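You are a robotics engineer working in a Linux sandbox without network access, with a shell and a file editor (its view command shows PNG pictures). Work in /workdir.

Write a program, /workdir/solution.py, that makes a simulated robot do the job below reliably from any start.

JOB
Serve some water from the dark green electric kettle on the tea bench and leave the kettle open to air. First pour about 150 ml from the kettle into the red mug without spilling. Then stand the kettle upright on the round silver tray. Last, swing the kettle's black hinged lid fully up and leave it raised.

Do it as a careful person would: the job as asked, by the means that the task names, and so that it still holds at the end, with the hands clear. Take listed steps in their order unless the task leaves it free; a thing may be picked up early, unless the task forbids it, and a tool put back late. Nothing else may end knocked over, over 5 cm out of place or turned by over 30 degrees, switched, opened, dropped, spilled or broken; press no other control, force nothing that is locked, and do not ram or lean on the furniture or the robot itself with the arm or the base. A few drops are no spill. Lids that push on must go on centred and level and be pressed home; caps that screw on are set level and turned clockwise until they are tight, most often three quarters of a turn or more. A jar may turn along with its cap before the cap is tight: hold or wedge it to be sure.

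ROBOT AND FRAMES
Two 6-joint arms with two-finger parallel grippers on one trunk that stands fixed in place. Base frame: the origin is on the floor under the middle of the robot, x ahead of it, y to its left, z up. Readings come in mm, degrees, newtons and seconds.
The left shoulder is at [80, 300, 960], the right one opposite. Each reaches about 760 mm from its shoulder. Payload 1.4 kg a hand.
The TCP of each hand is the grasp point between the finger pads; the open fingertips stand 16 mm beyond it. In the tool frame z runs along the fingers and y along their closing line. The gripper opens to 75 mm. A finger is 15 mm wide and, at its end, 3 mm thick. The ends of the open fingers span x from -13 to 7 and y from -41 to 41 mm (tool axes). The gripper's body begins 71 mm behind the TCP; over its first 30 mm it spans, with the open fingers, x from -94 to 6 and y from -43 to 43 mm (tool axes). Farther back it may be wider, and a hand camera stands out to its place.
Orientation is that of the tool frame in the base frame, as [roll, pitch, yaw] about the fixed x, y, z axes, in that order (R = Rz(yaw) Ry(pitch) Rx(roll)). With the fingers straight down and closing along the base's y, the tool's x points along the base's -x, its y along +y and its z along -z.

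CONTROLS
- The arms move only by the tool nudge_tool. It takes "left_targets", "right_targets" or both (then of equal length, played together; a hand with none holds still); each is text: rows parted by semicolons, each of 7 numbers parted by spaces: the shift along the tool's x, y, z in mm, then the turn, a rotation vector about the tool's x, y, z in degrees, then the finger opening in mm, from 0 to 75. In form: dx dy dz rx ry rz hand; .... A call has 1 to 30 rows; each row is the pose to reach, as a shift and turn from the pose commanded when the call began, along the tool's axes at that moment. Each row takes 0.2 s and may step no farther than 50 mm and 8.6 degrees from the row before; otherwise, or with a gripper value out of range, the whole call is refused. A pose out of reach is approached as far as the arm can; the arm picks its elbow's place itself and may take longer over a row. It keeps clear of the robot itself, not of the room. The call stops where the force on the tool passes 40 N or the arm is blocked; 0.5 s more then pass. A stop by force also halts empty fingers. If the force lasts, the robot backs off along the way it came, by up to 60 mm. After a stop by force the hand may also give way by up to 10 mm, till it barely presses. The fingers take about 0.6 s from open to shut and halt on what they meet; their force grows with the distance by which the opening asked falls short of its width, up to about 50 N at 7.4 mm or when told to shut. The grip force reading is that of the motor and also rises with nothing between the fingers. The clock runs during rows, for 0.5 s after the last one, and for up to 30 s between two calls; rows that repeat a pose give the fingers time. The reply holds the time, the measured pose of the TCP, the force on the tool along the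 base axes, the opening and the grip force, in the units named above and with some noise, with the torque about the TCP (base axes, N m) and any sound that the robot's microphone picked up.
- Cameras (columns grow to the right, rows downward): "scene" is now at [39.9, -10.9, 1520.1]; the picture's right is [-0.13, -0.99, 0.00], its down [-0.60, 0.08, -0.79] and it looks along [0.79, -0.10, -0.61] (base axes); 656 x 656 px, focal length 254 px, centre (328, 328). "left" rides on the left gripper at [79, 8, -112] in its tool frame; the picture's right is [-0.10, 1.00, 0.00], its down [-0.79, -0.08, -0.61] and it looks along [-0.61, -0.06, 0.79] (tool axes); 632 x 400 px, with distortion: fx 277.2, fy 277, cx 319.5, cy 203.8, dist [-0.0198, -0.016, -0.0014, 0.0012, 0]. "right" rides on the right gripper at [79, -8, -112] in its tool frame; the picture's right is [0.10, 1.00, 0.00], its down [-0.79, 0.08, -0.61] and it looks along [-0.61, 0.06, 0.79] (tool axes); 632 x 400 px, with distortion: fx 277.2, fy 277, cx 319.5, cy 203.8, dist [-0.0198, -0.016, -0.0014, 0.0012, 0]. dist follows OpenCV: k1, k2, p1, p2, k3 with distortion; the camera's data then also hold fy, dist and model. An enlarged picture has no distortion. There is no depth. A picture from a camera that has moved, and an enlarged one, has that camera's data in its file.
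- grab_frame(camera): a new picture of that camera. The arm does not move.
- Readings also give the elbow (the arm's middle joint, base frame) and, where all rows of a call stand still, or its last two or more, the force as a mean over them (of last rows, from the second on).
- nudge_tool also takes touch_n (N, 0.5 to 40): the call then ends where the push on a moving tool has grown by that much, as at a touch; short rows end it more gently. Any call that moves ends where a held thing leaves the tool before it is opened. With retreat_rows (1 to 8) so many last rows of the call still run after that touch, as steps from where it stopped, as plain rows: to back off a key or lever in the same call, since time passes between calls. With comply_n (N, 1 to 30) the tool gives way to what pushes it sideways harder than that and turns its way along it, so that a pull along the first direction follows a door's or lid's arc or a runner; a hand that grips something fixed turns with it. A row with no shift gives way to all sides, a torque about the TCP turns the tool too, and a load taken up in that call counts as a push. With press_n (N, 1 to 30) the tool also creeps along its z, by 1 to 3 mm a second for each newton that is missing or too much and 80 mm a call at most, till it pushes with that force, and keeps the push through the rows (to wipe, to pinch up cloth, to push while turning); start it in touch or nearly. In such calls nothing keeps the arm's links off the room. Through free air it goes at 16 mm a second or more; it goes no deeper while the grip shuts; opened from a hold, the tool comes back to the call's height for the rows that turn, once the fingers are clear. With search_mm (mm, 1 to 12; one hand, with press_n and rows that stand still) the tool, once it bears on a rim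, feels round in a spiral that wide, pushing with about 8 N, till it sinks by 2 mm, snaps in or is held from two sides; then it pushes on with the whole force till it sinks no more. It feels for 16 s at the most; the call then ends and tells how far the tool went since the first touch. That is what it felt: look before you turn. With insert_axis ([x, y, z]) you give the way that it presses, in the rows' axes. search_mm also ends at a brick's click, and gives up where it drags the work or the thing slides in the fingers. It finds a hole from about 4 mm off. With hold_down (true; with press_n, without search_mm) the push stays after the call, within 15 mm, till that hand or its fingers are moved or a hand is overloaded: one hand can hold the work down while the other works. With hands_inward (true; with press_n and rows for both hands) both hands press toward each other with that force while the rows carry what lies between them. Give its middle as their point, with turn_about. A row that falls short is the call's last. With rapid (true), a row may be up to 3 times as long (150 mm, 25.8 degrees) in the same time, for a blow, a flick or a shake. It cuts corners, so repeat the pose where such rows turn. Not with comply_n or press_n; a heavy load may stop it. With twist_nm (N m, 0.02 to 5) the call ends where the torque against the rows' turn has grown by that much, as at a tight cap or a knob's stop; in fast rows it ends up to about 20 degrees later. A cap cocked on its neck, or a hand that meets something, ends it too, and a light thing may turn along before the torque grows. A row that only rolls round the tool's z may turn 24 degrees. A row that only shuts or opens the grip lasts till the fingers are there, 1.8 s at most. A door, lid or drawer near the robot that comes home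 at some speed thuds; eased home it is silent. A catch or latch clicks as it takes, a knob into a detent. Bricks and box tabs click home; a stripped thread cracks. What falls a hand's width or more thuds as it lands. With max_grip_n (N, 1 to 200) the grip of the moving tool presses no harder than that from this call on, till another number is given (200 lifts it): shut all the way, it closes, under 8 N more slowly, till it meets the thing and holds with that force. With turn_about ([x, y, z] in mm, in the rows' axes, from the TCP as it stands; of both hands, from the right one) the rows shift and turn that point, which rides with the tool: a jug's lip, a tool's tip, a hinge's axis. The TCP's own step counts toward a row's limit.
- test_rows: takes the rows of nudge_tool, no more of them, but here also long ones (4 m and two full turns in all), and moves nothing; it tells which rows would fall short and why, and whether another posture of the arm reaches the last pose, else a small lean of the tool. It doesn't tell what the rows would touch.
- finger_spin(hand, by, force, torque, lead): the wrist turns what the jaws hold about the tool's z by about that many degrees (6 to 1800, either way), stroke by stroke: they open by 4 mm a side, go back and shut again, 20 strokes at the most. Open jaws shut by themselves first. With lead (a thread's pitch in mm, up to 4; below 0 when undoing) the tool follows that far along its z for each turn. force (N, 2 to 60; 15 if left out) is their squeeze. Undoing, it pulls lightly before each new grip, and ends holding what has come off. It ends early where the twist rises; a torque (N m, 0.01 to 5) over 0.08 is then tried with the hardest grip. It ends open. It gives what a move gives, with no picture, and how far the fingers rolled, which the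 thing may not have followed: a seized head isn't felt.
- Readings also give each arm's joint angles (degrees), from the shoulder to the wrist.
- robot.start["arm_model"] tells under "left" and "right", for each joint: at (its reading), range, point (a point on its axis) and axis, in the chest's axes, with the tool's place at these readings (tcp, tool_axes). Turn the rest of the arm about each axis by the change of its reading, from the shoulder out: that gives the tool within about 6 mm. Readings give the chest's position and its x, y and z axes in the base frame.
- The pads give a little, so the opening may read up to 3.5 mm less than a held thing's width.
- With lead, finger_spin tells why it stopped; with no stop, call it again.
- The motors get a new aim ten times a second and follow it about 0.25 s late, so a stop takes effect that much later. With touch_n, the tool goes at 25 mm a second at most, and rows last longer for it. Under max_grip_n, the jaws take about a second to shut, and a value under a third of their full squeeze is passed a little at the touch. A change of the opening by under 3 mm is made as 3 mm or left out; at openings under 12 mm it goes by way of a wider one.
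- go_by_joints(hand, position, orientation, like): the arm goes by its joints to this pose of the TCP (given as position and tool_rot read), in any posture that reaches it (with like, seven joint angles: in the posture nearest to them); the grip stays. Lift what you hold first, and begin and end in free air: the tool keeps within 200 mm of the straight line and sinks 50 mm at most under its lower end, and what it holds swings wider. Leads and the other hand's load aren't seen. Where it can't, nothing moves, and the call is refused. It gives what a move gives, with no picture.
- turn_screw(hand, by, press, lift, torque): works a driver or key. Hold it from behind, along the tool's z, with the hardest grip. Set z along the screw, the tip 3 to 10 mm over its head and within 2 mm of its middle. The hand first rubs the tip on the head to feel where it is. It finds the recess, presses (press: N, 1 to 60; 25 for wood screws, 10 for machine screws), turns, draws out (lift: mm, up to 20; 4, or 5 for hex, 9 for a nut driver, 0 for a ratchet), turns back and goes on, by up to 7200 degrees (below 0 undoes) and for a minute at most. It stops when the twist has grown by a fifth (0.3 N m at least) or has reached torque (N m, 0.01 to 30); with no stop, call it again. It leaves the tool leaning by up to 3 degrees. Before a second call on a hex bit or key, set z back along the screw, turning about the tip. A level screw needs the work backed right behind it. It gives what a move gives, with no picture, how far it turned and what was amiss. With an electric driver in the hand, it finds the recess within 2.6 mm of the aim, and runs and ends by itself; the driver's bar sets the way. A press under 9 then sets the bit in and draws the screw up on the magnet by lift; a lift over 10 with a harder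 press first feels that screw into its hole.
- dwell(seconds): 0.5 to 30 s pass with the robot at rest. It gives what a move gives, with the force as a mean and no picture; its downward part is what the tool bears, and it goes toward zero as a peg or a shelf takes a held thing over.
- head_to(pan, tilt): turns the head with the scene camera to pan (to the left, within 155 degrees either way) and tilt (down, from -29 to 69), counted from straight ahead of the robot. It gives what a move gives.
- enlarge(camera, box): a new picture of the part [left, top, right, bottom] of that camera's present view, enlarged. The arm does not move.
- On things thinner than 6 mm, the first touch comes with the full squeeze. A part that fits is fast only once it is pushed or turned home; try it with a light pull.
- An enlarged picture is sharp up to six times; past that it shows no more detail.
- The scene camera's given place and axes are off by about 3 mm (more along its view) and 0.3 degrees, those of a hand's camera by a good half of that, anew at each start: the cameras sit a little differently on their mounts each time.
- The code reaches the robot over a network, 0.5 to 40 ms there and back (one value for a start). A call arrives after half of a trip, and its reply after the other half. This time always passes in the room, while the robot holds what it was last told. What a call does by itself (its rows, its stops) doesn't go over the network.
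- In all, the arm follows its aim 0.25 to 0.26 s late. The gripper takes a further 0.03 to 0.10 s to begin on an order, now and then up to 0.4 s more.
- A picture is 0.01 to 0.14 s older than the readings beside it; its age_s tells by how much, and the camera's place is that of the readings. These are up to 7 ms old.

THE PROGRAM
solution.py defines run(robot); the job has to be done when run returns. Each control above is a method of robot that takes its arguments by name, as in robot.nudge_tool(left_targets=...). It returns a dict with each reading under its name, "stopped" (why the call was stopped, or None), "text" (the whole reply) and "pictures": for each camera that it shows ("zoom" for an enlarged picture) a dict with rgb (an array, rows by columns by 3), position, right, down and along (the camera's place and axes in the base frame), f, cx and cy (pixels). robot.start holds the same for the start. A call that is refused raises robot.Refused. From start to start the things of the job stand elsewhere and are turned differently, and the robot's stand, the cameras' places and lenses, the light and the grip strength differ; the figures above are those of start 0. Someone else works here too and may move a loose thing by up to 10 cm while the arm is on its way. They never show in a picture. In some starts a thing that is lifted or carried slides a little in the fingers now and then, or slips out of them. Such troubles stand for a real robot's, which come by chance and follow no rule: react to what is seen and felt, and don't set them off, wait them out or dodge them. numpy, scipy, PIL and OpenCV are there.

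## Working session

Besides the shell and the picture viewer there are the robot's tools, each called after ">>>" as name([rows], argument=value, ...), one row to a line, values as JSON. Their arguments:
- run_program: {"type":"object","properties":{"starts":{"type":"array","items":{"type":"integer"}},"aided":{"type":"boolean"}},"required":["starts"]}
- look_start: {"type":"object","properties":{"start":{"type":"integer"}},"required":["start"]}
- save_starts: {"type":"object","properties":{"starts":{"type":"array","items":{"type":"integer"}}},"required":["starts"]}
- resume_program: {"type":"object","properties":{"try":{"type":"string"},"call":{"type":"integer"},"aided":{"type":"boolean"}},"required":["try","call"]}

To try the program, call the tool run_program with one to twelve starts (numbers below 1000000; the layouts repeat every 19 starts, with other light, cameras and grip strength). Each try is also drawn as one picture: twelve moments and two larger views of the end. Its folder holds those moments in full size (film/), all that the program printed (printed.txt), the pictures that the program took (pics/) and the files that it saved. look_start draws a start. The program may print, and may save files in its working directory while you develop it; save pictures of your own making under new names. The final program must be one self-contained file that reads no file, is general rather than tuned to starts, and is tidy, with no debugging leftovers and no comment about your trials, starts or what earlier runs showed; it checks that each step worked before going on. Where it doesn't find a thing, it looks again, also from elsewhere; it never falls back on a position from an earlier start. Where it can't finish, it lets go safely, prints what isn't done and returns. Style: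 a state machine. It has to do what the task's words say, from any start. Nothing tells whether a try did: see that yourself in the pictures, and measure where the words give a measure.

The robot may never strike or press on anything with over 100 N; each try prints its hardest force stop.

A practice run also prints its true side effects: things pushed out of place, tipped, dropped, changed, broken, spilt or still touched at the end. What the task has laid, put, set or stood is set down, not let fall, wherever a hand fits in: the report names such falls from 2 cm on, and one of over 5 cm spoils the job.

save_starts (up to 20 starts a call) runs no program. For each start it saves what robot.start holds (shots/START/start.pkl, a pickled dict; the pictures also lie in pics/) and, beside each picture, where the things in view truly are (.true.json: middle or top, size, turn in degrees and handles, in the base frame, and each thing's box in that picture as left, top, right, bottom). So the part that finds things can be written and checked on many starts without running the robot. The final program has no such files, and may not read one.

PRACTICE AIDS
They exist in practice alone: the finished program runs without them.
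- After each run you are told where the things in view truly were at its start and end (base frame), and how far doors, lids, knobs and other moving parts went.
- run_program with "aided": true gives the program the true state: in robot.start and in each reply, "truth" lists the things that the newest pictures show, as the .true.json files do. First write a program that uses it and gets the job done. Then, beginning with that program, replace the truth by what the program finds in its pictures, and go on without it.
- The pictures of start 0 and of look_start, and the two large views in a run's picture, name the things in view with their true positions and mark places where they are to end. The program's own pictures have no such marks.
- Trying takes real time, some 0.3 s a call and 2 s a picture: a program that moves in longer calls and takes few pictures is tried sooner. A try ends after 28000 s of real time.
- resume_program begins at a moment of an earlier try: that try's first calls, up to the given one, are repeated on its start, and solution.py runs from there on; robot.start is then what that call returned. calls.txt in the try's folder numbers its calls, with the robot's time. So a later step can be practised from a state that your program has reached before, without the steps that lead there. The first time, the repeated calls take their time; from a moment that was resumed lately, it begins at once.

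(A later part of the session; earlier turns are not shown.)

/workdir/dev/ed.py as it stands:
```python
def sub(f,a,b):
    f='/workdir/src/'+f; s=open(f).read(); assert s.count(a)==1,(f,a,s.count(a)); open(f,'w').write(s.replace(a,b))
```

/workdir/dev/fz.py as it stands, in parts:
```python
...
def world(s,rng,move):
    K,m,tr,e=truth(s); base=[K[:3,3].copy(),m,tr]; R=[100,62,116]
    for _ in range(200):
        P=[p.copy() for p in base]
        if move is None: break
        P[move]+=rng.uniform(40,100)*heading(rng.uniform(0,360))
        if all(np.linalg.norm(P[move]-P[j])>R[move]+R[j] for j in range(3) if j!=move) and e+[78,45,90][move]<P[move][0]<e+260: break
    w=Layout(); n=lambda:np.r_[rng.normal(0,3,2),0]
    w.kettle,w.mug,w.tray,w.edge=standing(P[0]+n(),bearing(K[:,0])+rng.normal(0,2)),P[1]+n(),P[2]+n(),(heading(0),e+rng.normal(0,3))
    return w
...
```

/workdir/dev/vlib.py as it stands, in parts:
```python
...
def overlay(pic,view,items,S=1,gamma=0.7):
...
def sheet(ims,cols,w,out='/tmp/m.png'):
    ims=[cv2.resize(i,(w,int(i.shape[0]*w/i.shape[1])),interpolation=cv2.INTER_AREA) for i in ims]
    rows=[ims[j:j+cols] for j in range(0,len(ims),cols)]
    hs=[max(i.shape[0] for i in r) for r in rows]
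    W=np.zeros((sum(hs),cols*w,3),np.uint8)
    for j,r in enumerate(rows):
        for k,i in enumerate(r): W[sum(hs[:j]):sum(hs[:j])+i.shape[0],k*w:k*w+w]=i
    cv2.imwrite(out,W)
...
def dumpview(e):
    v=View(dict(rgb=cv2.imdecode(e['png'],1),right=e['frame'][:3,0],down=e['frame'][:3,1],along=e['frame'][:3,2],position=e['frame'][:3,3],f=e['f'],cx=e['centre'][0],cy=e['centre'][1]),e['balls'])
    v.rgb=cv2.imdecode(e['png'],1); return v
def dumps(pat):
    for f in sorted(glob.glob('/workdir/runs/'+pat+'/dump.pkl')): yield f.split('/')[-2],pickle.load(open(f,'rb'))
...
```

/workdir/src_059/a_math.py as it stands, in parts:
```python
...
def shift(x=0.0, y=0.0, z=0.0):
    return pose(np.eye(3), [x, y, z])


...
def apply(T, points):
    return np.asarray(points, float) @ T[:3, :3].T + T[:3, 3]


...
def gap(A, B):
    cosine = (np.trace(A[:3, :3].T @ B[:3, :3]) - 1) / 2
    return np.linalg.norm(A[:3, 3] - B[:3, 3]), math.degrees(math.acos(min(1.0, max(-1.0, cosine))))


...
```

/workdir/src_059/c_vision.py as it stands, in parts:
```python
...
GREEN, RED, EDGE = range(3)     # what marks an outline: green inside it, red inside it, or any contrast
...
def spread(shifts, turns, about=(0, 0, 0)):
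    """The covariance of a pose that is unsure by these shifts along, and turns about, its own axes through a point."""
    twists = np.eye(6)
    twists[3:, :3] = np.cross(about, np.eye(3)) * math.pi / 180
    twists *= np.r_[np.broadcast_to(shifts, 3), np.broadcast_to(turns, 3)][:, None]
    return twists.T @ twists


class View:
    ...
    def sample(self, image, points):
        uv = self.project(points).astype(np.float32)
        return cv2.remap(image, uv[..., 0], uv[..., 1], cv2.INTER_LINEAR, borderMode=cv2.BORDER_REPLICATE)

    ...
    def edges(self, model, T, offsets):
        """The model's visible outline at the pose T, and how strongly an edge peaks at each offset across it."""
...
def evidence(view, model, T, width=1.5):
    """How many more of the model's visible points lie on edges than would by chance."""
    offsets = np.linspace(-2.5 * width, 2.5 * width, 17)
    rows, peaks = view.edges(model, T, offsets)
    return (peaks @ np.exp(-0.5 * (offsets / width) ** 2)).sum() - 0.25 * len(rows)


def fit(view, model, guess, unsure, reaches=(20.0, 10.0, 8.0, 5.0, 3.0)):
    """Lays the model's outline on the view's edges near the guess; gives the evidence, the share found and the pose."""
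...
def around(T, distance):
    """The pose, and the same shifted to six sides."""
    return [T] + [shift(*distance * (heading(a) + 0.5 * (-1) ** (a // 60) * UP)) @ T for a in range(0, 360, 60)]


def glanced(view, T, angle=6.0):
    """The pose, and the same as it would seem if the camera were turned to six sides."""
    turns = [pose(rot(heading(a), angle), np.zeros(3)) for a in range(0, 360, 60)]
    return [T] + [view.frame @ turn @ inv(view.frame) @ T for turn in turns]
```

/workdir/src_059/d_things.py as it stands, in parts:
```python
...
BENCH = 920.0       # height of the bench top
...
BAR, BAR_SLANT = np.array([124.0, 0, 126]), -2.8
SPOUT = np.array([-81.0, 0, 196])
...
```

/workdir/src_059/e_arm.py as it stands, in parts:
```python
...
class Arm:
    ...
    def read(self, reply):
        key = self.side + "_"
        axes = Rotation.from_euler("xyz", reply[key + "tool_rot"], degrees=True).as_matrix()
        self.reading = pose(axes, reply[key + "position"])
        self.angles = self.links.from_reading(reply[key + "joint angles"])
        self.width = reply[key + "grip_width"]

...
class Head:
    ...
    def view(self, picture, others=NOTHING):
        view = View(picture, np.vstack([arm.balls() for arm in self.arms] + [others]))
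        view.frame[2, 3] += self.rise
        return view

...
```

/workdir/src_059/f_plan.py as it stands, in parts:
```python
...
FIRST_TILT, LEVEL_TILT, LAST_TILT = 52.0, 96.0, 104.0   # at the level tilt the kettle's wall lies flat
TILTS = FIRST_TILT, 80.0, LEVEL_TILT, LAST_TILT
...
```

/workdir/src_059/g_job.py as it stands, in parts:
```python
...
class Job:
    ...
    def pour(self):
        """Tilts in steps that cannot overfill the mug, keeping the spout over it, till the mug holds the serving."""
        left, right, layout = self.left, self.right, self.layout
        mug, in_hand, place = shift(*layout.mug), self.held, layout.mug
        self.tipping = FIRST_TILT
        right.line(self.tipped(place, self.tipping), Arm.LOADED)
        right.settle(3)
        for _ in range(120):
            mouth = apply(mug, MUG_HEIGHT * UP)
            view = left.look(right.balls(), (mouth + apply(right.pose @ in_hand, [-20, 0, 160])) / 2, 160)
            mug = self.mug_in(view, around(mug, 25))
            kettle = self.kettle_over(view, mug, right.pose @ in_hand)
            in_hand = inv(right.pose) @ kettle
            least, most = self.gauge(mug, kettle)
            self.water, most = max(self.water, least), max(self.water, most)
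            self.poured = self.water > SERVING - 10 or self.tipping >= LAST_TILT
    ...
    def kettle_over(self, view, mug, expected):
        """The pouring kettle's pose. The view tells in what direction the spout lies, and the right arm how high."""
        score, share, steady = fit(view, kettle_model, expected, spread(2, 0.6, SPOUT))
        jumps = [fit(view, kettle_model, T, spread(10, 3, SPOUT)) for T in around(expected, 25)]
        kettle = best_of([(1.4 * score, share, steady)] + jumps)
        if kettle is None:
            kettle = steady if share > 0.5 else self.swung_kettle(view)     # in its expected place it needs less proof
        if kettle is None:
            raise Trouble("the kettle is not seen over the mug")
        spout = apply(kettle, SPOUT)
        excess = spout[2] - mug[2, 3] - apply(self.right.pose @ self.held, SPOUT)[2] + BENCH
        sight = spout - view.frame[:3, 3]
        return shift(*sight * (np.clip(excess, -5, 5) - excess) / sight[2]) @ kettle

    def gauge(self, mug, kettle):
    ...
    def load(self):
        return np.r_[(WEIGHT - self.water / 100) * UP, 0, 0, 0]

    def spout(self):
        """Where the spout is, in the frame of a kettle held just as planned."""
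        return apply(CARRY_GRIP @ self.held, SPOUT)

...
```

```bash
cd /workdir; cat /tmp/lu0.txt; echo; cat /tmp/lu1.txt; echo; cat dev/dp2.py; ls /tmp/bash_jobs.1000/e5ad6a1a3526; cat /tmp/bash_jobs.1000/e5ad6a1a3526/stderr; nproc; free -m
```

```text
053 212   0  | n21 xy  7 z -11 lift   0 | n21 xy  7 z -11 lift   0 | n21 xy  7 z -11 lift   0
053 212 -20  | n21 xy 34 z -36 lift   0 | n21 xy 15 z -17 lift  19 | n21 xy 12 z -12 lift  24
053 212  20  | n21 xy 19 z   9 lift   0 | n21 xy  6 z  -8 lift -18 | n21 xy  6 z  -8 lift -18
054 221   0  | n21 xy 13 z -12 lift   0 | n21 xy 13 z -12 lift   0 | n21 xy 13 z -12 lift   0
054 221 -20  | n21 xy 29 z -26 lift   0 | n21 xy 24 z -19 lift  10 | n21 xy 19 z -16 lift  10
054 221  20  | n21 xy 13 z  10 lift   0 | n21 xy 13 z -12 lift -15 | n21 xy 13 z -12 lift -15
054 231   0  | n21 xy  7 z -10 lift   0 | n21 xy  7 z -10 lift   0 | n21 xy  7 z -10 lift   0
054 231 -20  | n21 xy 22 z -26 lift   0 | n21 xy  7 z  -9 lift  18 | n21 xy  7 z  -9 lift  18
054 231  20  | n21 xy  9 z   5 lift   0 | n21 xy  7 z -10 lift -18 | n21 xy  7 z -10 lift -18
054 250   0  | n20 xy  6 z  -7 lift   0 | n20 xy  7 z  -9 lift  -1 | n20 xy  7 z  -9 lift  -1
054 250 -20  | n20 xy 18 z -17 lift   0 | n20 xy  8 z -11 lift  15 | n20 xy  8 z -11 lift  15
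054 250  20  | n20 xy 16 z  12 lift   0 | n20 xy  2 z  -3 lift -16 | n20 xy  8 z -11 lift -27
058 271   0  | n20 xy  9 z -10 lift   0 | n20 xy  9 z -10 lift  -0 | n20 xy  9 z -10 lift  -0
058 271 -20  | n20 xy 20 z -20 lift   0 | n20 xy 11 z -11 lift  15 | n20 xy 11 z -11 lift  14
058 271  20  | n20 xy 11 z   9 lift   0 | n20 xy 11 z -11 lift -23 | n20 xy 11 z -11 lift -23
058 278   0  | n20 xy  5 z   0 lift   0 | n20 xy  9 z  -8 lift  -8 | n20 xy  9 z  -8 lift  -8
058 278 -20  | n20 xy 20 z -19 lift   0 | n20 xy 14 z -13 lift   6 | n20 xy 14 z -13 lift   6
058 278  20  | n 1 xynan z nan lift   0 | n 1 xynan z nan lift   0 | n 1 xynan z nan lift   0

054 212   0  | n20 xy  7 z  -9 lift   0 | n20 xy  7 z  -9 lift   0 | n20 xy  7 z  -9 lift   0
054 212 -20  | n20 xy 24 z -27 lift   0 | n20 xy  6 z  -9 lift  21 | n20 xy  6 z  -9 lift  23
054 212  20  | n20 xy  8 z   4 lift   0 | n20 xy  6 z  -9 lift -19 | n20 xy  6 z  -9 lift -19
054 230   0  | n21 xy  6 z  -8 lift   0 | n21 xy  6 z  -8 lift   0 | n21 xy  6 z  -8 lift   0
054 230 -20  | n21 xy 24 z -23 lift   0 | n21 xy  6 z  -8 lift  24 | n21 xy  6 z  -8 lift  24
054 230  20  | n21 xy 13 z   8 lift   0 | n21 xy  6 z  -8 lift -18 | n21 xy  6 z  -8 lift -18
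054 235   0  | n20 xy  8 z -11 lift   0 | n20 xy  8 z -11 lift   0 | n20 xy  8 z -11 lift   0
054 235 -20  | n20 xy 23 z -25 lift   0 | n20 xy  8 z -11 lift  21 | n20 xy  9 z -12 lift  22
054 235  20  | n20 xy 10 z   5 lift   0 | n20 xy  8 z -11 lift -18 | n20 xy  8 z -11 lift -18
058 261   0  | n21 xy  5 z  -8 lift   0 | n21 xy  3 z  -6 lift   6 | n21 xy  3 z  -6 lift   6
058 261 -20  | n21 xy 24 z -27 lift   0 | n21 xy  3 z  -5 lift  32 | n21 xy  3 z  -5 lift  32
058 261  20  | n21 xy  5 z   2 lift   0 | n21 xy  3 z  -6 lift -12 | n21 xy  3 z  -6 lift -12
058 276   0  | n21 xy  4 z  -4 lift   0 | n21 xy  8 z  -9 lift  -5 | n21 xy  8 z  -9 lift  -5
058 276 -20  | n21 xy 15 z -15 lift   0 | n21 xy  8 z  -9 lift  13 | n21 xy  8 z  -9 lift  13
058 276  20  | n21 xy 18 z  16 lift   0 | n21 xy  8 z  -9 lift -31 | n21 xy  8 z  -9 lift -31
061 297   0  | n20 xy 15 z -14 lift   0 | n20 xy 16 z -15 lift  -0 | n20 xy 16 z -15 lift  -0
061 297 -20  | n20 xy 31 z -30 lift   0 | n20 xy 26 z -23 lift   9 | n20 xy 16 z -15 lift  16

exec(open('/workdir/dev/vlib.py').read())
import sys
cv2.setNumThreads(1)
_ev=evidence; MODE={'c':0}
def evidence(view,model,T,width=1.5):
    offsets=np.linspace(-2.5*width,2.5*width,17); rows,peaks=view.edges(model,T,offsets)
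    if len(rows)==0: return 0.0
    hit=peaks@np.exp(-0.5*(offsets/width)**2)
    if MODE['c']:
        c=view.sample(view.cues,apply(T,rows[:,:3]-4*rows[:,3:6])[:,None])[:,0,GREEN]
        hit=hit*np.where(rows[:,6]==GREEN,np.minimum(1,c*MODE['c']),1)
    return hit.sum()-0.25*len(rows)
def replay(P,err,gain):
    arm=P[0][1]['guesses'][0]@shift(*err); exp=arm; lift=0; out=[]
    for k,(m,d,v) in enumerate(P):
        if k:
            M=d['guesses'][0]@inv(P[k-1][1]['T']); arm=M@arm; exp=M@K
        mug=m['T']
        score,share,steady=fit(v,kettle_model,exp,spread(2,0.6,SPOUT))
        jumps=[fit(v,kettle_model,T,spread(10,3,SPOUT)) for T in around(exp,25)]
        K=best_of([(1.4*score,share,steady)]+jumps)
        if K is None:
            if share<=0.5: out.append([np.nan]*3); break
            K=steady
        sp=apply(K,SPOUT); ex=sp[2]-mug[2,3]-apply(arm,SPOUT)[2]+BENCH-lift; sight=sp-v.frame[:3,3]
        beyond=ex-np.clip(ex,-5,5)
        if lean(d['K'])<68: lift+=gain*beyond; beyond*=1-gain
        K=shift(*-sight*beyond/sight[2])@K
        out.append(apply(K,SPOUT)-apply(mug,MUG_HEIGHT*UP)-(apply(d['K'],SPOUT)-d['mug']-MUG_HEIGHT*UP))
    return np.array(out),lift
if __name__=='__main__':
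  runs=[(r,D) for r,D in dumps('0[56]*') if any(d['who']=='pour' and d['name']=='kettle' for d in D)]
  for r,D in runs[int(sys.argv[1])::2]:
    P=[(D[i-1],d,dumpview(d)) for i,d in enumerate(D) if d['who']=='pour' and d['name']=='kettle' and d['K'] is not None and d['mug'] is not None][:21]
    for err in ((0,0,0),(-20,0,-20),(20,0,20)):
        txt=''
        for c,gain in ((0,0),(0,0.5),(2,0.5)):
            MODE['c']=c; o,lift=replay(P,err,gain)
            h=np.linalg.norm(o[-6:,:2],axis=1).max()
            txt+=' | n%2d xy%3.0f z%4.0f lift%4.0f'%(len(o),h,o[-3:,2].mean(),lift)
        print(r[:3],r[-3:],'%3d'%err[0],txt,flush=True)
pid
stderr
stdout
waiter
2
               total        used        free      shared  buff/cache   available
Mem:            3984         983        2930          13         320        3001
Swap:              0           0           0
```

```bash
cd /workdir; cat dev/ed.py; cat build.sh; echo ----; cat dev/cl1.py; echo ----; cat dev/lu4.py; echo ----; cat dev/vlib.py; ls dev; ls shots | wc -l
```

```text
def sub(f,a,b):
    f='/workdir/src/'+f; s=open(f).read(); assert s.count(a)==1,(f,a,s.count(a)); open(f,'w').write(s.replace(a,b))
#!/bin/bash
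cd /workdir; cat src/a_math.py src/c_vision.py src/d_things.py src/e_arm.py src/f_plan.py src/g_job.py > solution.py
for f in "$@"; do cat $f >> solution.py; done; python3 -m py_compile solution.py
----
exec(open('/workdir/dev/vlib.py').read())
import sys
cv2.setNumThreads(1)
E=[]
for r,D in dumps('0[456]*'):
    if int(r[:3])<44: continue
    for i,d in enumerate(D):
        if d['who']=='check_load' and d['K'] is not None and len(d['guesses'])==7 and d['lid']==0:
            if gap(d['guesses'][0],d['K'])[1]<20: E.append((r,i,dumpview(d),d['guesses'][0],d['K']))
L=Linkage('right'); b=np.array([2.6,-3.7,1.7,-1.5,-4.3,2.7]); q=np.array([20.4,9.7,70.6,4,-76.2,-32.4])
R=Rotation.from_rotvec([-11.2,-5.8,-3.2],degrees=True).as_matrix()
K=L.tool(q)@inv(CARRY_GRIP)@pose(R,BAR+[-14.9,19,-6.5]-R@BAR)
E.append(('060_297',0,View(loadpic('/workdir/runs/060_start297/pics/064_zoom'),L.balls(q-b,21.4)),L.tool(q-b)@inv(CARRY_GRIP),K))
def parts(v,T,model=kettle_model):
    off=np.linspace(-2.25,2.25,17); rows,peaks=v.edges(model,T,off)
    if len(rows)==0: return 0,0,0,0
    hit=peaks@np.exp(-0.5*(off/0.9)**2)
    P,A=apply(T,rows[:,:3]),rows[:,3:6]@T[:3,:3].T
    c=v.sample(v.cues,P[:,None]+A[:,None]*np.array([-4.,4])[:,None])[...,GREEN]
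    g=rows[:,6]==GREEN
    return hit.sum(),len(rows),(hit*g*(1-c[:,0])).sum(),(g*(c[:,0]-c[:,1])).sum()
rng=np.random.default_rng(0); out=[]
for r,i,v,G,K in E[int(sys.argv[1])::2]:
    print(r,i,'true bar off',apply(K,BAR)-apply(G,BAR),'rot %.0f'%gap(G,K)[1],flush=True)
    F=[]
    for g in around(G,15)+around(shift(*rng.normal(0,8,3))@G,15)+[K@shift(z=z) for z in (-25,-17,0,17)]:
        ev,sh,T=fit(v,kettle_model,g,spread(10,4,BAR))
        F.append((ev,sh,*parts(v,T),*(apply(T,SPOUT)-apply(K,SPOUT)),np.linalg.norm(apply(T,BAR)-apply(G,BAR))))
    out.append((r,i,np.array(F)))
pickle.dump(out,open('/tmp/cl%s.pkl'%sys.argv[1],'wb'))
----
exec(open('/workdir/dev/vlib.py').read())
import sys
part=int(sys.argv[1]); SC=int(sys.argv[2]); lo,hi=map(float,sys.argv[3:5])
cv2.setNumThreads(1)
E=[]
for r,D in dumps('05[3458]*'):
    for i,d in enumerate(D):
        if d['who']!='line_up': continue
        sc=int(round(np.linalg.norm(d['guesses'][1][:3,3]-d['guesses'][0][:3,3])/1.118))
        if sc==SC: E.append((r,i,d))
rng=np.random.default_rng(part+10)
def glanced(view,T,angle,n=6,phase=0):
    F=view.frame
    return [F@pose(rot(heading(a),angle),np.zeros(3))@inv(F)@T for a in np.arange(n)*360/n+phase]
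U=spread(SC,1+SC/8,BAR)
res=[]
for r,i,d in E[part::2]:
    v=dumpview(d); K=d['guesses'][0]; model=partial(kettle_model,lid=d['lid'])
    F=lambda gs,U=U:[fit(v,model,g,U) for g in gs]
    top=lambda R:max(R,key=lambda x:x[0])
    ref=top(F([d['T']]+glanced(v,K,SC/3)+glanced(v,K,SC*.6)))
    ref=top([ref]+F([ref[2]]))
    Tr=ref[2]
    for k in range(3):
        piv=v.frame@shift(0,0,-60)
        ax=heading(rng.uniform(0,360))+UP*rng.normal(0,.4)
        ang=rng.uniform(lo,hi)
        G=shift(*rng.normal(0,4 if SC>10 else 2.5,3))@piv@pose(rot(ax,ang),np.zeros(3))@inv(piv)@Tr
        if k==2: G=K
        A=F(around(G,SC)); a=top(A)
        B=A[:1]+F(glanced(v,G,SC*.4)); b=top(B)
        c=top(B+F(around(b[2],SC)))
        e=top(F(around(b[2],SC)))
        f=top(B+F([b[2]]))
        ok=[gap(x[2]@shift(*BAR),Tr@shift(*BAR))[0]<(8 if SC>10 else 4) for x in (a,b,c,e,f)]
        res.append(ok)
        if not all(ok[1:]) or (k==2 and not ok[0]): print(r,i,k,'ref %.0f %.2f'%ref[:2],'off %.0f/%.1f'%gap(G@shift(*BAR),Tr@shift(*BAR)),[('ok' if o else '%.0f/%.2f/%.0fmm'%(x[0],x[1],gap(x[2]@shift(*BAR),Tr@shift(*BAR))[0])) for o,x in zip(ok,(a,b,c,e,f))],flush=True)
print(len(res),np.sum(res,0))
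----
import pickle,sys,json,glob,os,time
for f in ('a_math','c_vision','d_things','e_arm','f_plan'):
    if os.path.exists('/workdir/src/%s.py'%f): exec(open('/workdir/src/%s.py'%f).read())
np.set_printoptions(precision=1,suppress=True,linewidth=200)
NONE=np.zeros((0,4))
def loadpic(f):
    c=json.load(open(f+'.json')); c['rgb']=cv2.imread(f+'.png')[:,:,::-1].copy()
    if 'dist' in c:
        Km=np.array([[c['f'],0,c['cx']],[0,c['fy'],c['cy']],[0,0,1]]); K2=Km.copy(); K2[1,1]=c['f']
        c['rgb']=cv2.undistort(c['rgb'],Km,np.array(c['dist'],float),None,K2)
    return c
def overlay(pic,view,items,S=1,gamma=0.7):
    im=cv2.resize((255*(pic['rgb']/255.)**gamma).astype(np.uint8)[:,:,::-1],None,fx=S,fy=S,interpolation=cv2.INTER_CUBIC)
    for model,T,*col in items:
        off=np.linspace(-3,3,25)
        rows,peaks=view.edges(model,T,off)
        ok=(peaks@np.exp(-0.5*(off/0.6)**2))>0.15
        for (u,v),o in zip((view.project(apply(T,rows[:,:3]))+.5)*S-.5,ok):
            cv2.circle(im,(int(round(u*4)),int(round(v*4))),4,col[0] if col else (0,255,255) if o else (255,0,255),-1,cv2.LINE_AA,2)
    return im
def sheet(ims,cols,w,out='/tmp/m.png'):
    ims=[cv2.resize(i,(w,int(i.shape[0]*w/i.shape[1])),interpolation=cv2.INTER_AREA) for i in ims]
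    rows=[ims[j:j+cols] for j in range(0,len(ims),cols)]
    hs=[max(i.shape[0] for i in r) for r in rows]
    W=np.zeros((sum(hs),cols*w,3),np.uint8)
    for j,r in enumerate(rows):
        for k,i in enumerate(r): W[sum(hs[:j]):sum(hs[:j])+i.shape[0],k*w:k*w+w]=i
    cv2.imwrite(out,W)
def diff(A,B):
    D=inv(A)@B
    return np.r_[D[:3,3],rotvec(D[:3,:3])]
def plot(curves,xr,yr,W=900,H=400,gx=10,gy=0.05):
    im=np.full((H,W,3),255,np.uint8)
    X=lambda x:int((x-xr[0])/(xr[1]-xr[0])*W); Y=lambda y:int(H-(y-yr[0])/(yr[1]-yr[0])*H)
    for x in np.arange(math.ceil(xr[0]/gx)*gx,xr[1],gx): cv2.line(im,(X(x),0),(X(x),H),(220,)*3); cv2.putText(im,'%g'%x,(X(x),H-4),0,.4,(0,0,0))
    for y in np.arange(math.ceil(yr[0]/gy)*gy,yr[1],gy): cv2.line(im,(0,Y(y)),(W,Y(y)),(220,)*3); cv2.putText(im,'%.2f'%y,(0,Y(y)),0,.4,(0,0,0))
    for i,(x,y) in enumerate(curves):
        col=cv2.cvtColor(np.uint8([[[int(150*i/max(1,len(curves)-1)),255,200]]]),cv2.COLOR_HSV2BGR)[0,0].tolist()
        cv2.polylines(im,[np.array([[X(a),Y(b)] for a,b in zip(x,y)],np.int32)],False,col,1,cv2.LINE_AA)
    return im
def dumpview(e):
    v=View(dict(rgb=cv2.imdecode(e['png'],1),right=e['frame'][:3,0],down=e['frame'][:3,1],along=e['frame'][:3,2],position=e['frame'][:3,3],f=e['f'],cx=e['centre'][0],cy=e['centre'][1]),e['balls'])
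    v.rgb=cv2.imdecode(e['png'],1); return v
def dumps(pat):
    for f in sorted(glob.glob('/workdir/runs/'+pat+'/dump.pkl')): yield f.split('/')[-2],pickle.load(open(f,'rb'))
def residuals(v,model,T,reach=5):
    off=np.linspace(-reach,reach,int(reach*8)+1); rows,peaks=v.edges(model,T,off)
    w=peaks*np.exp(-0.5*(off/3)**2); i=w.argmax(1); ok=peaks[np.arange(len(i)),i]>0.2
    return rows,np.where(ok,off[i],np.nan)
def dumped(run,pred=lambda d:True):
    out=[]
    for d in pickle.load(open('/workdir/runs/%s/dump.pkl'%run,'rb')):
        if not pred(d): continue
        F=d['frame']; pic=dict(rgb=cv2.imdecode(d['png'],1),right=F[:3,0],down=F[:3,1],along=F[:3,2],position=F[:3,3],f=d['f'],cx=d['centre'][0],cy=d['centre'][1])
        out.append((d,pic,View(pic,d['balls'])))
    return out
def agreement(view, model, T):
    offsets = np.linspace(-4, 4, 17)
    rows, peaks = view.edges(model, T, offsets)
    return (peaks @ np.exp(-0.5 * (offsets / 1.5) ** 2)).sum() / max(len(rows), 30)
ana.py
base.py
bundle.py
bundle2.py
bundle3.py
bundle4.py
c1.py
c2.py
c3.py
cl1.py
dp1.py
dp2.py
e1.py
e10.py
e11.py
e12.py
e13.py
e2.py
e3.py
e4.py
e5.py
e6.py
e7.py
e8.py
e8lib.py
e9.py
e9b.py
ed.py
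embed.py
ends.py
exp_lib.py
expo.py
expo2.py
fz.py
g1.py
g2.py
g3.py
g4.py
g5.py
g6.py
hold1.py
kn.py
l278.py
lay.py
lev.py
lidcurve.py
lidset.pkl
lidset.py
lidshow.py
lu.py
lu1.py
lu2.py
lu3.py
lu4.py
mugs.py
mugset.pkl
mugwander.py
old_arm.py
old_math.py
ov0.py
ov1.py
pl.py
plan1.py
plan2.py
pourfit.py
pourset.pkl
pourset.py
prof.py
pv.py
r1.py
reg.py
sk.py
t1.py
t10.py
t11.py
t12.py
t13.py
t14.py
t2.py
t3.py
t4.py
t5.py
t6.py
t7.py
t8.py
t9.py
tight.py
tight2.py
v20.py
v21.py
v22.py
vlib.py
19
```

```bash
cd /workdir; sleep 100; tail -n 4 /tmp/lu1.txt; cat /tmp/bash_jobs.1000/e5ad6a1a3526/rc; grep -n "kettle_over\|self.tipping = FIRST\|self.wrists = None" -r src/*.py
```

```text
058 276  20  | n21 xy 18 z  16 lift   0 | n21 xy  8 z  -9 lift -31 | n21 xy  8 z  -9 lift -31
061 297   0  | n20 xy 15 z -14 lift   0 | n20 xy 16 z -15 lift  -0 | n20 xy 16 z -15 lift  -0
061 297 -20  | n20 xy 31 z -30 lift   0 | n20 xy 26 z -23 lift   9 | n20 xy 16 z -15 lift  16
061 297  20  | n20 xy 15 z  13 lift   0 | n20 xy 13 z -13 lift -16 | n20 xy 13 z -13 lift -16
0
src/g_job.py:18:        self.wrists = None          # the right wrist's bend at each of the TILTS
src/g_job.py:150:        self.tipping = FIRST_TILT
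src/g_job.py:157:            kettle = self.kettle_over(view, mug, right.pose @ in_hand)
src/g_job.py:314:    def kettle_over(self, view, mug, expected):
src/y_dev.py:180:_ko = Job.kettle_over
src/y_dev.py:181:def kettle_over(self, view, mug, expected):
src/y_dev.py:191:Job.kettle_over = kettle_over
```

```bash
cd /workdir; cat > /tmp/edit.py <<'E'
exec(open('/workdir/dev/ed.py').read())
sub('c_vision.py','''    """How many more of the model's visible points lie on edges than would by chance."""
    offsets = np.linspace(-2.5 * width, 2.5 * width, 17)
    rows, peaks = view.edges(model, T, offsets)
    return (peaks @ np.exp(-0.5 * (offsets / width) ** 2)).sum() - 0.25 * len(rows)
''','''    """How many more of the model's visible points lie on fitting edges than would by chance."""
    offsets = np.linspace(-2.5 * width, 2.5 * width, 17)
    rows, peaks = view.edges(model, T, offsets)
    if len(rows) == 0:
        return 0.0
    green = view.sample(view.cues, apply(T, rows[:, None, :3] - 4 * rows[:, None, 3:6]))[:, 0, GREEN]
    fitting = np.where(rows[:, 6] == GREEN, np.minimum(1, 2 * green), 1)
    return fitting @ peaks @ np.exp(-0.5 * (offsets / width) ** 2) - 0.25 * len(rows)
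''')
sub('g_job.py','''        self.wrists = None          # the right wrist's bend at each of the TILTS
''','''        self.higher = 0.0           # how much higher the left camera finds the spout than the right arm has it
        self.wrists = None          # the right wrist's bend at each of the TILTS
''')
sub('g_job.py','''        self.tipping = FIRST_TILT
''','''        self.tipping, self.higher = FIRST_TILT, 0.0
''')
sub('g_job.py','for _ in range(120):','for _ in range(200):')
sub('g_job.py','''        excess = spout[2] - mug[2, 3] - apply(self.right.pose @ self.held, SPOUT)[2] + BENCH
        sight = spout - view.frame[:3, 3]
        return shift(*sight * (np.clip(excess, -5, 5) - excess) / sight[2]) @ kettle
''','''        higher = spout[2] - mug[2, 3] - apply(self.right.pose @ self.held, SPOUT)[2] + BENCH
        if self.tipping < 68:       # while the view still shows the kettle's length, it can judge the height too
            self.higher += (higher - np.clip(higher, self.higher - 5, self.higher + 5)) / 2
        sight = spout - view.frame[:3, 3]
        return shift(*sight * (np.clip(higher, self.higher - 5, self.higher + 5) - higher) / sight[2]) @ kettle
''')
E
python3 /tmp/edit.py; git status 2>/dev/null | head -1; sed -n 170,200p src/y_dev.py; cat dev/reg.py | head -60; cat dev/v22.py | head -40; cat dev/lidcurve.py | head -30
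```

```text
_nudge = nudge
def nudge(robot, plans, **o):
    try:
        _nudge(robot, plans, **o)
    finally:
        if len(plans) > 1: say("  TUG", *[armdesc(a) for a in plans], kdesc())

Job.swings = Job.regrips = Job.turns = 0

_ko = Job.kettle_over
def kettle_over(self, view, mug, expected):
    D["last"] = []
    try:
        T = _ko(self, view, mug, expected)
    finally:
        L = D["last"]; w = max(L[1:], key=lambda r: r[0])
        say("  fit pour kettle %d/100 ev%.0f wide %.2f ev%.0f" % (100 * L[0][1], L[0][0], w[1], w[0]))
    overlay(view, kettle_model, T)
    D["dump"].append(dict(call=view.call, who="pour", name="kettle", guesses=[expected], T=T, K=true_kettle(), mug=true_mug(), frame=view.frame.copy(), f=view.f, centre=view.centre, balls=view.balls, png=view.png))
    return T
Job.kettle_over = kettle_over
import sys
pats=sys.argv[1:]
exec(open('/workdir/dev/vlib.py').read())
from collections import defaultdict
res=defaultdict(list)
for run in pats:
    for d,pic,v in dumped(run,lambda d:d['name']=='kettle'):
        if d['who']=='pour' and d['call']%4: continue
        model=partial(kettle_model,lid=d['lid'])
        T,f,t=fit([v],model,d['T'],d['a'][0],(8.0,3.0))
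        e=np.r_[apply(inv(d['K']),apply(T,BAR))-BAR, rotvec((inv(d['K'])@T)[:3,:3])] if d['K'] is not None else np.full(6,np.nan)
        res[d['who']].append([f/max(t,1),agreement(v,model,T),*e])
np.set_printoptions(precision=2)
for k,r in res.items():
    r=np.array(r); print(k,len(r),'med',np.nanmedian(r,0),'mad',np.nanmedian(abs(r-np.nanmedian(r,0)),0)[2:]*1.48)
__name__='x'
exec(open('/workdir/dev/bundle4.py').read())
p,L=pickle.load(open('/tmp/b4.pkl','rb')); install(p)
V=load(); off=np.linspace(-12,12,49); acc={}
for e,l in zip(V,L):
    T=l[4]; v=e['v']
    m=lambda eye: unhidden(eye,flanks(eye,BODY,GREEN),lambda q:in_kettle(q,0))
    try: rows,peaks=v.edges(m,T,off)
    except Exception: continue
    if len(rows)==0: continue
    az=np.degrees(np.arctan2(rows[:,1],rows[:,0]))%360
    for a,z,pk in zip(az,rows[:,2],peaks):
        if 90<z<165: acc.setdefault(int(round(a/15))*15%360,[]).append(pk)
for a in sorted(acc):
    s=np.mean(acc[a],0); s2=np.convolve(s,[1,2,3,2,1],'same')
    print(a,len(acc[a]),'peak %.1f'%off[s2.argmax()],' '.join('%2d'%(100*s[i:i+4].sum()) for i in range(0,48,4)))
exec(open('/workdir/dev/vlib.py').read())
S=pickle.load(open('/workdir/dev/lidset.pkl','rb'))
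for d in S:
    if not d['run'].startswith('054'): continue
    v=dumpview(d)
    e=[evidence(v,partial(lid_model,lid=l),d['T']) for l in range(0,22)]
    print(d['run'],d['call'],d['true'],d['seen'],np.round(e).astype(int))
```

```bash
cd /workdir; cat > dev/hk1.py <<'E'
exec(open('/workdir/dev/vlib.py').read())
import sys
cv2.setNumThreads(1)
new=evidence
def old(view, model, T, width=1.5):
    offsets = np.linspace(-2.5 * width, 2.5 * width, 17)
    rows, peaks = view.edges(model, T, offsets)
    return (peaks @ np.exp(-0.5 * (offsets / width) ** 2)).sum() - 0.25 * len(rows)
from collections import defaultdict
res=defaultdict(list)
for r,D in dumps('0[456]*'):
    if int(r[:3])<44: continue
    for i,d in enumerate(D):
        if d['name']!='kettle' or d.get('T') is None: continue
        if d['who']=='pour' and i%5: continue
        v=dumpview(d); m=partial(kettle_model,lid=d.get('lid',0.0))
        a,b=old(v,m,d['T'],.9),new(v,m,d['T'],.9)
        res[d['who']].append((b/a,a,r,i))
for k,x in res.items():
    x.sort(); print(k,len(x),np.round(np.percentile([e[0] for e in x],[0,5,50,95]),2).tolist(),[(round(e[0],2),round(e[1]),e[2],e[3]) for e in x[:3]])
E
python3 dev/hk1.py & (timeout 560 python3 dev/lu4.py 0 15 4 8 | tail -n 30); wait
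```

```text
line_up 367 [0.14, 0.61, 0.78, 0.99] [(np.float64(0.14), 30, '049_start142', 3), (np.float64(0.24), 23, '049_start134', 3), (np.float64(0.29), 46, '048_start140', 3)]
check_load 69 [-1.2, 0.44, 0.92, 0.98] [(np.float64(-1.2), 15, '044_start128', 27), (np.float64(-1.08), 8, '047_start128', 2), (np.float64(0.06), 13, '045_start128', 2)]
pour 123 [0.53, 0.65, 0.82, 0.93] [(np.float64(0.53), 29, '044_start133', 55), (np.float64(0.56), 39, '058_start278', 45), (np.float64(0.62), 64, '058_start278', 35)]
lid_in_hand 48 [0.43, 0.53, 0.86, 0.95] [(np.float64(0.43), 44, '054_start221', 97), (np.float64(0.51), 51, '054_start221', 80), (np.float64(0.52), 53, '054_start221', 81)]
swung_kettle 3 [0.59, 0.61, 0.76, 0.82] [(np.float64(0.59), 46, '058_start278', 11), (np.float64(0.76), 184, '047_start128', 3), (np.float64(0.83), 37, '053_start212', 55)]
054_start235 3 0 ref 47 0.68 off 32/6.0 ['34/0.66/17mm', '41/0.65/14mm', 'ok', 'ok', 'ok']
054_start235 3 1 ref 47 0.68 off 26/5.8 ['35/0.68/38mm', '40/0.67/14mm', '42/0.66/13mm', '42/0.66/13mm', '40/0.67/14mm']
054_start235 3 2 ref 47 0.68 off 12/6.3 ['ok', '41/0.66/13mm', 'ok', 'ok', 'ok']
058_start276 3 2 ref 50 0.73 off 15/6.3 ['ok', '45/0.68/10mm', 'ok', 'ok', 'ok']
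81 [68 77 80 80 80]
```

```bash
cd /workdir; cat > dev/hk2.py <<'E'
exec(open('/workdir/dev/vlib.py').read())
ims=[]
for r,i in [('049_start142',3),('049_start134',3),('048_start140',3),('044_start128',27),('047_start128',2),('045_start128',2),('058_start278',45),('044_start133',55),('054_start221',97)]:
    d=pickle.load(open('runs/%s/dump.pkl'%r,'rb'))[i]; v=dumpview(d); m=partial(kettle_model,lid=d.get('lid',0.0))
    im=overlay(dict(rgb=v.rgb),v,[(m,d['T'])])
    g=cv2.cvtColor((255*v.cues[...,GREEN]).astype(np.uint8),cv2.COLOR_GRAY2BGR)
    cv2.putText(im,'%s %d %s'%(r,i,'' if d['K'] is None else '%.0f/%.1f'%gap(d['K'],d['T'])),(5,25),0,.8,(0,0,255),2)
    ims+= [im,g]
sheet(ims,4,480)
E
python3 dev/hk2.py
```

```text
(no output)
```

View /tmp/m.png

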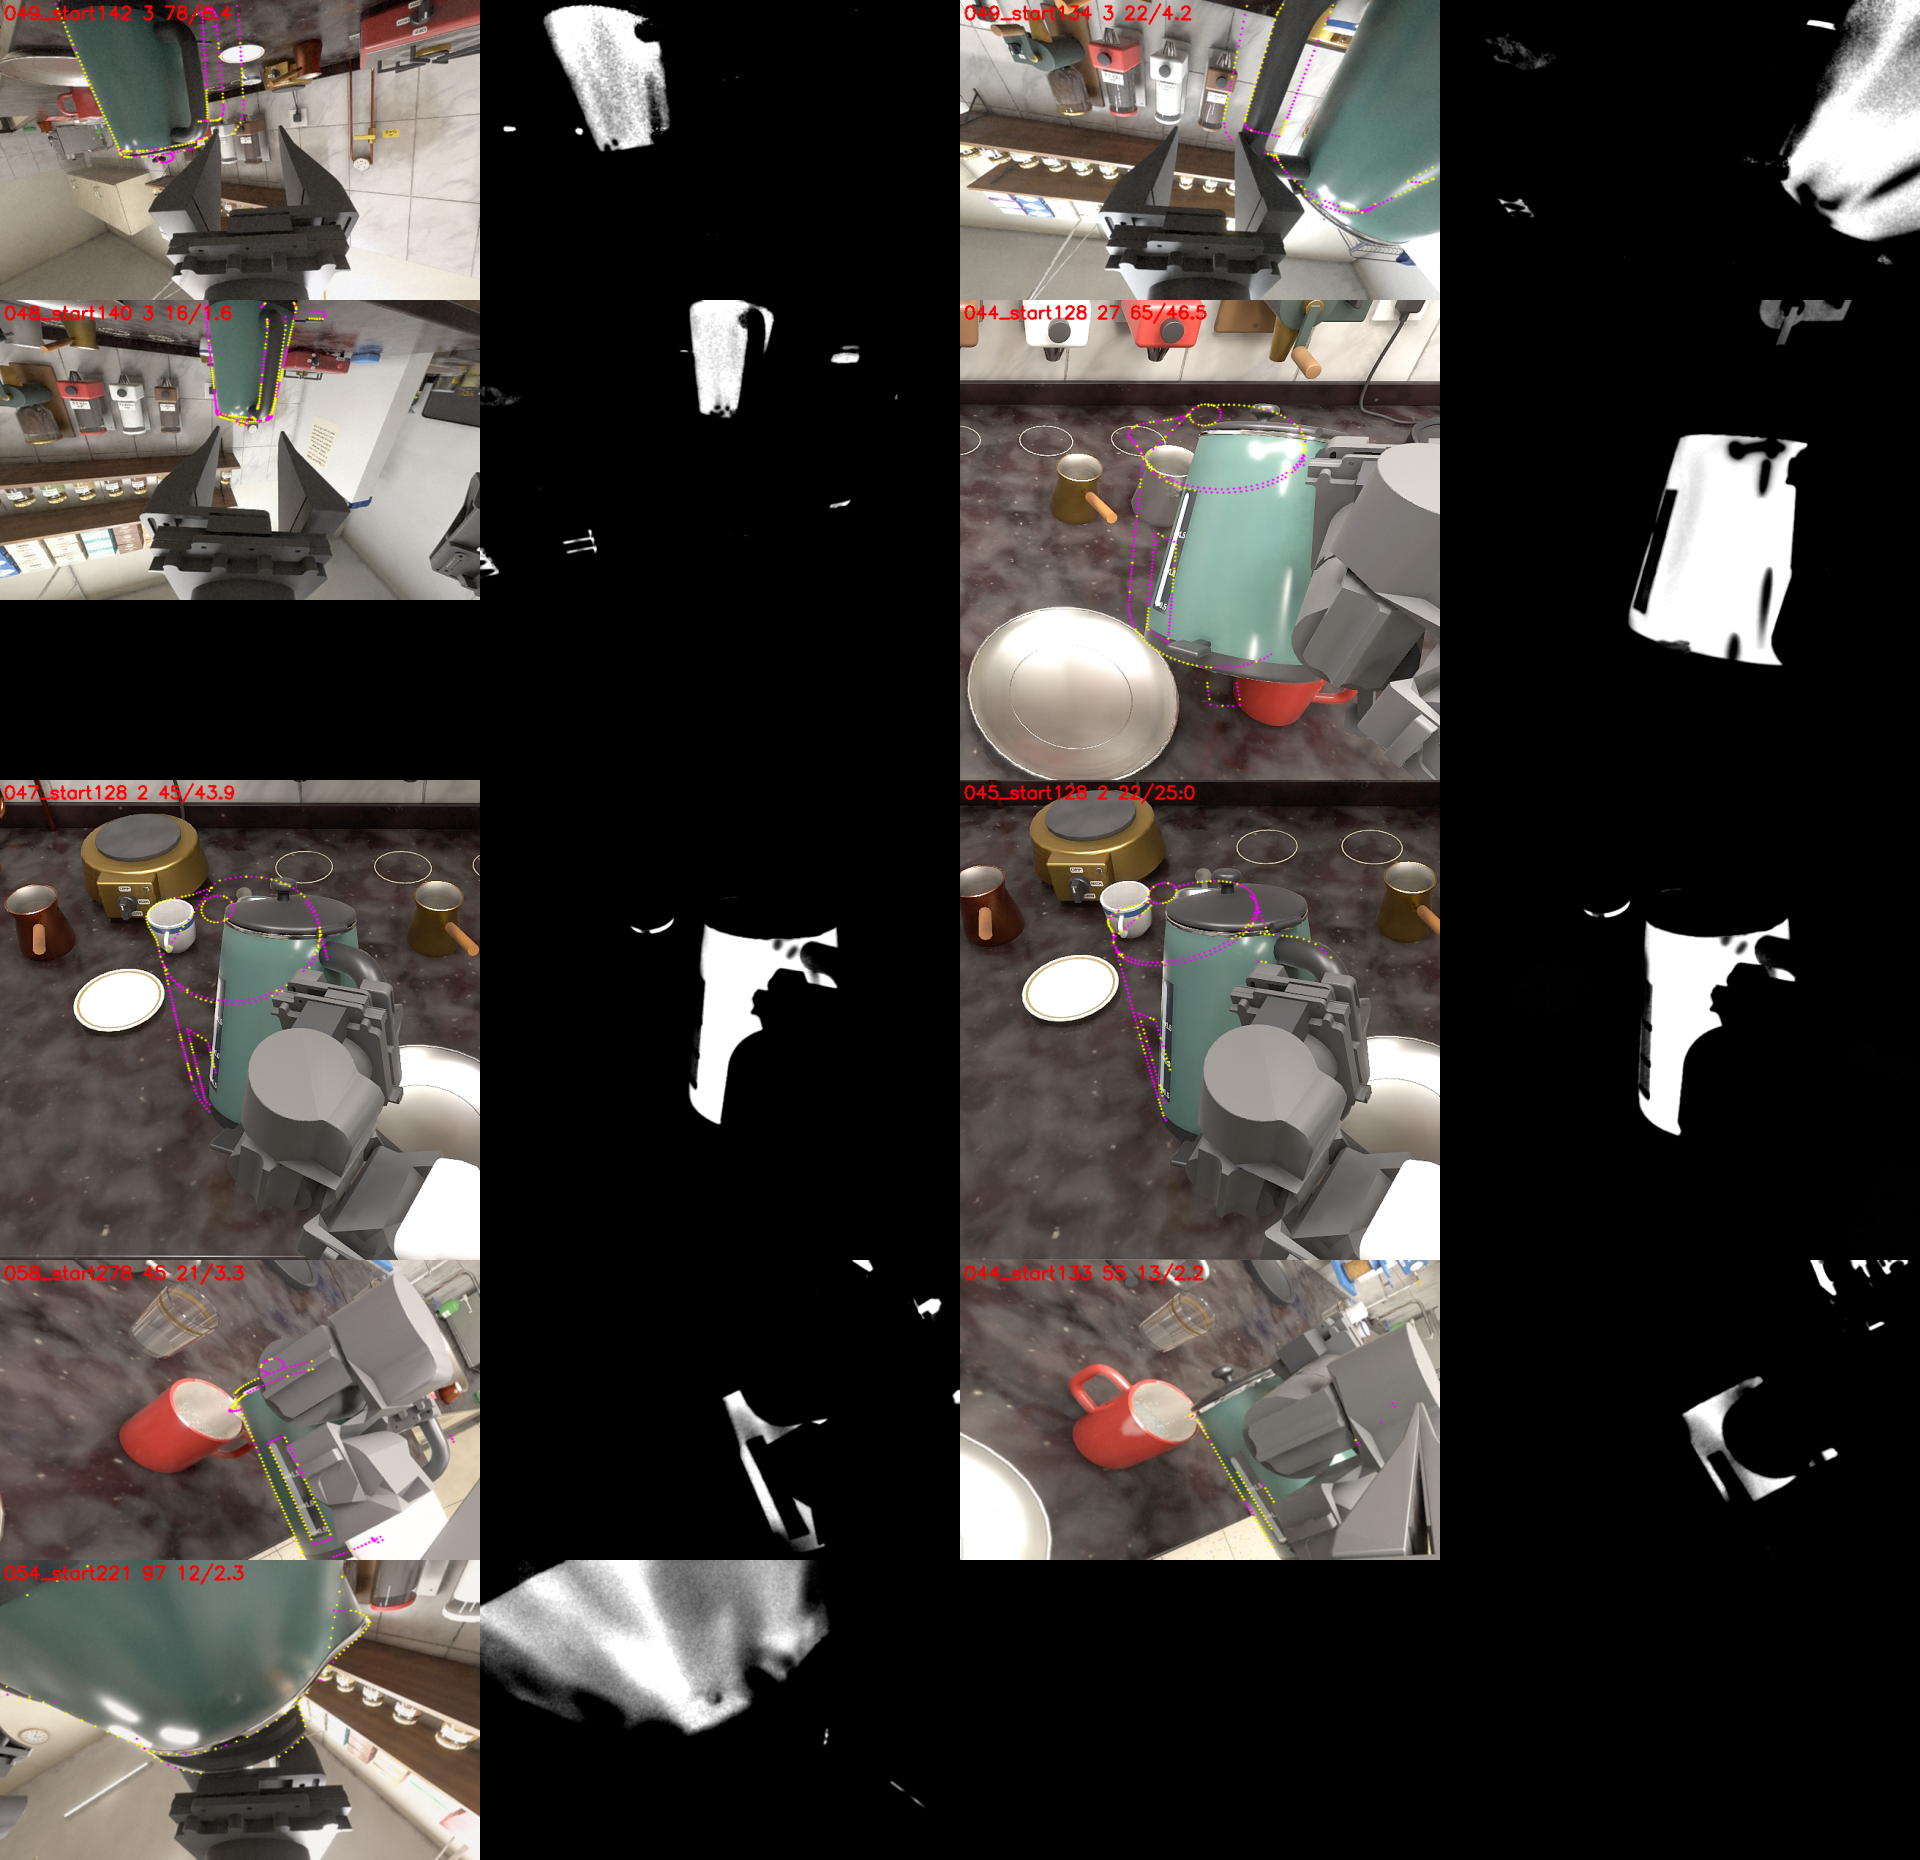

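```bash
cd /workdir; cat > dev/lu5.py <<'E'
exec(open('/workdir/dev/vlib.py').read())
import sys
part=int(sys.argv[1]); cv2.setNumThreads(1)
def old(view, model, T, width=0.9):
    offsets = np.linspace(-2.5 * width, 2.5 * width, 17)
    rows, peaks = view.edges(model, T, offsets)
    return (peaks @ np.exp(-0.5 * (offsets / width) ** 2)).sum() - 0.25 * len(rows)
E=[]
for r,D in dumps('05[3458]*'):
    for i,d in enumerate(D):
        if d['who']=='line_up' and d['T'] is not None:
            E.append((r,i,d,int(round(np.linalg.norm(d['guesses'][1][:3,3]-d['guesses'][0][:3,3])/1.118))))
rng=np.random.default_rng(part); n=bad=0
for r,i,d,SC in E[part::2]:
    v=dumpview(d); K=d['guesses'][0]; model=partial(kettle_model,lid=d['lid']); U=spread(SC,1+SC/8,BAR)
    F=[fit(v,model,g,U) for g in around(K,SC)+glanced(v,K,SC*.4)[1:]+around(d['T'],SC)]
    a=max(F,key=lambda f:f[0]); b=max(F,key=lambda f:old(v,model,f[2])); n+=1
    g=gap(a[2]@shift(*BAR),b[2]@shift(*BAR))
    if g[0]>2.5:
        bad+=1; print(r,i,SC,'differ %.1f mm %.1f'%g,'new pick ev %.0f/%.0f sh %.2f'%(a[0],old(v,model,a[2]),a[1]),'old pick ev %.0f/%.0f sh %.2f'%(b[0],old(v,model,b[2]),b[1]),flush=True)
        pickle.dump((r,i,a[2],b[2]),open('/tmp/lu5_%d_%d.pkl'%(part,bad),'wb'))
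print(n,bad)
E
rm -f /tmp/lu5_*; (timeout 570 python3 dev/lu5.py 0 > /tmp/a0.txt &  timeout 570 python3 dev/lu5.py 1 > /tmp/a1.txt; wait); cat /tmp/a0.txt /tmp/a1.txt
```

```text
054_start221 4 5 differ 4.2 mm 2.3 new pick ev 68/83 sh 0.84 old pick ev 64/93 sh 0.88
054_start231 8 15 differ 5.2 mm 1.2 new pick ev 78/92 sh 0.77 old pick ev 73/96 sh 0.78
055_start221 1 5 differ 4.2 mm 1.9 new pick ev 56/61 sh 0.80 old pick ev 54/66 sh 0.80
57 3
054_start250 67 15 differ 9.8 mm 5.7 new pick ev 57/92 sh 0.76 old pick ev 57/93 sh 0.84
058_start278 4 5 differ 3.4 mm 1.7 new pick ev 72/89 sh 0.84 old pick ev 66/95 sh 0.84
058_start278 9 5 differ 5.0 mm 1.6 new pick ev 29/53 sh 0.69 old pick ev 28/54 sh 0.71
57 3
```

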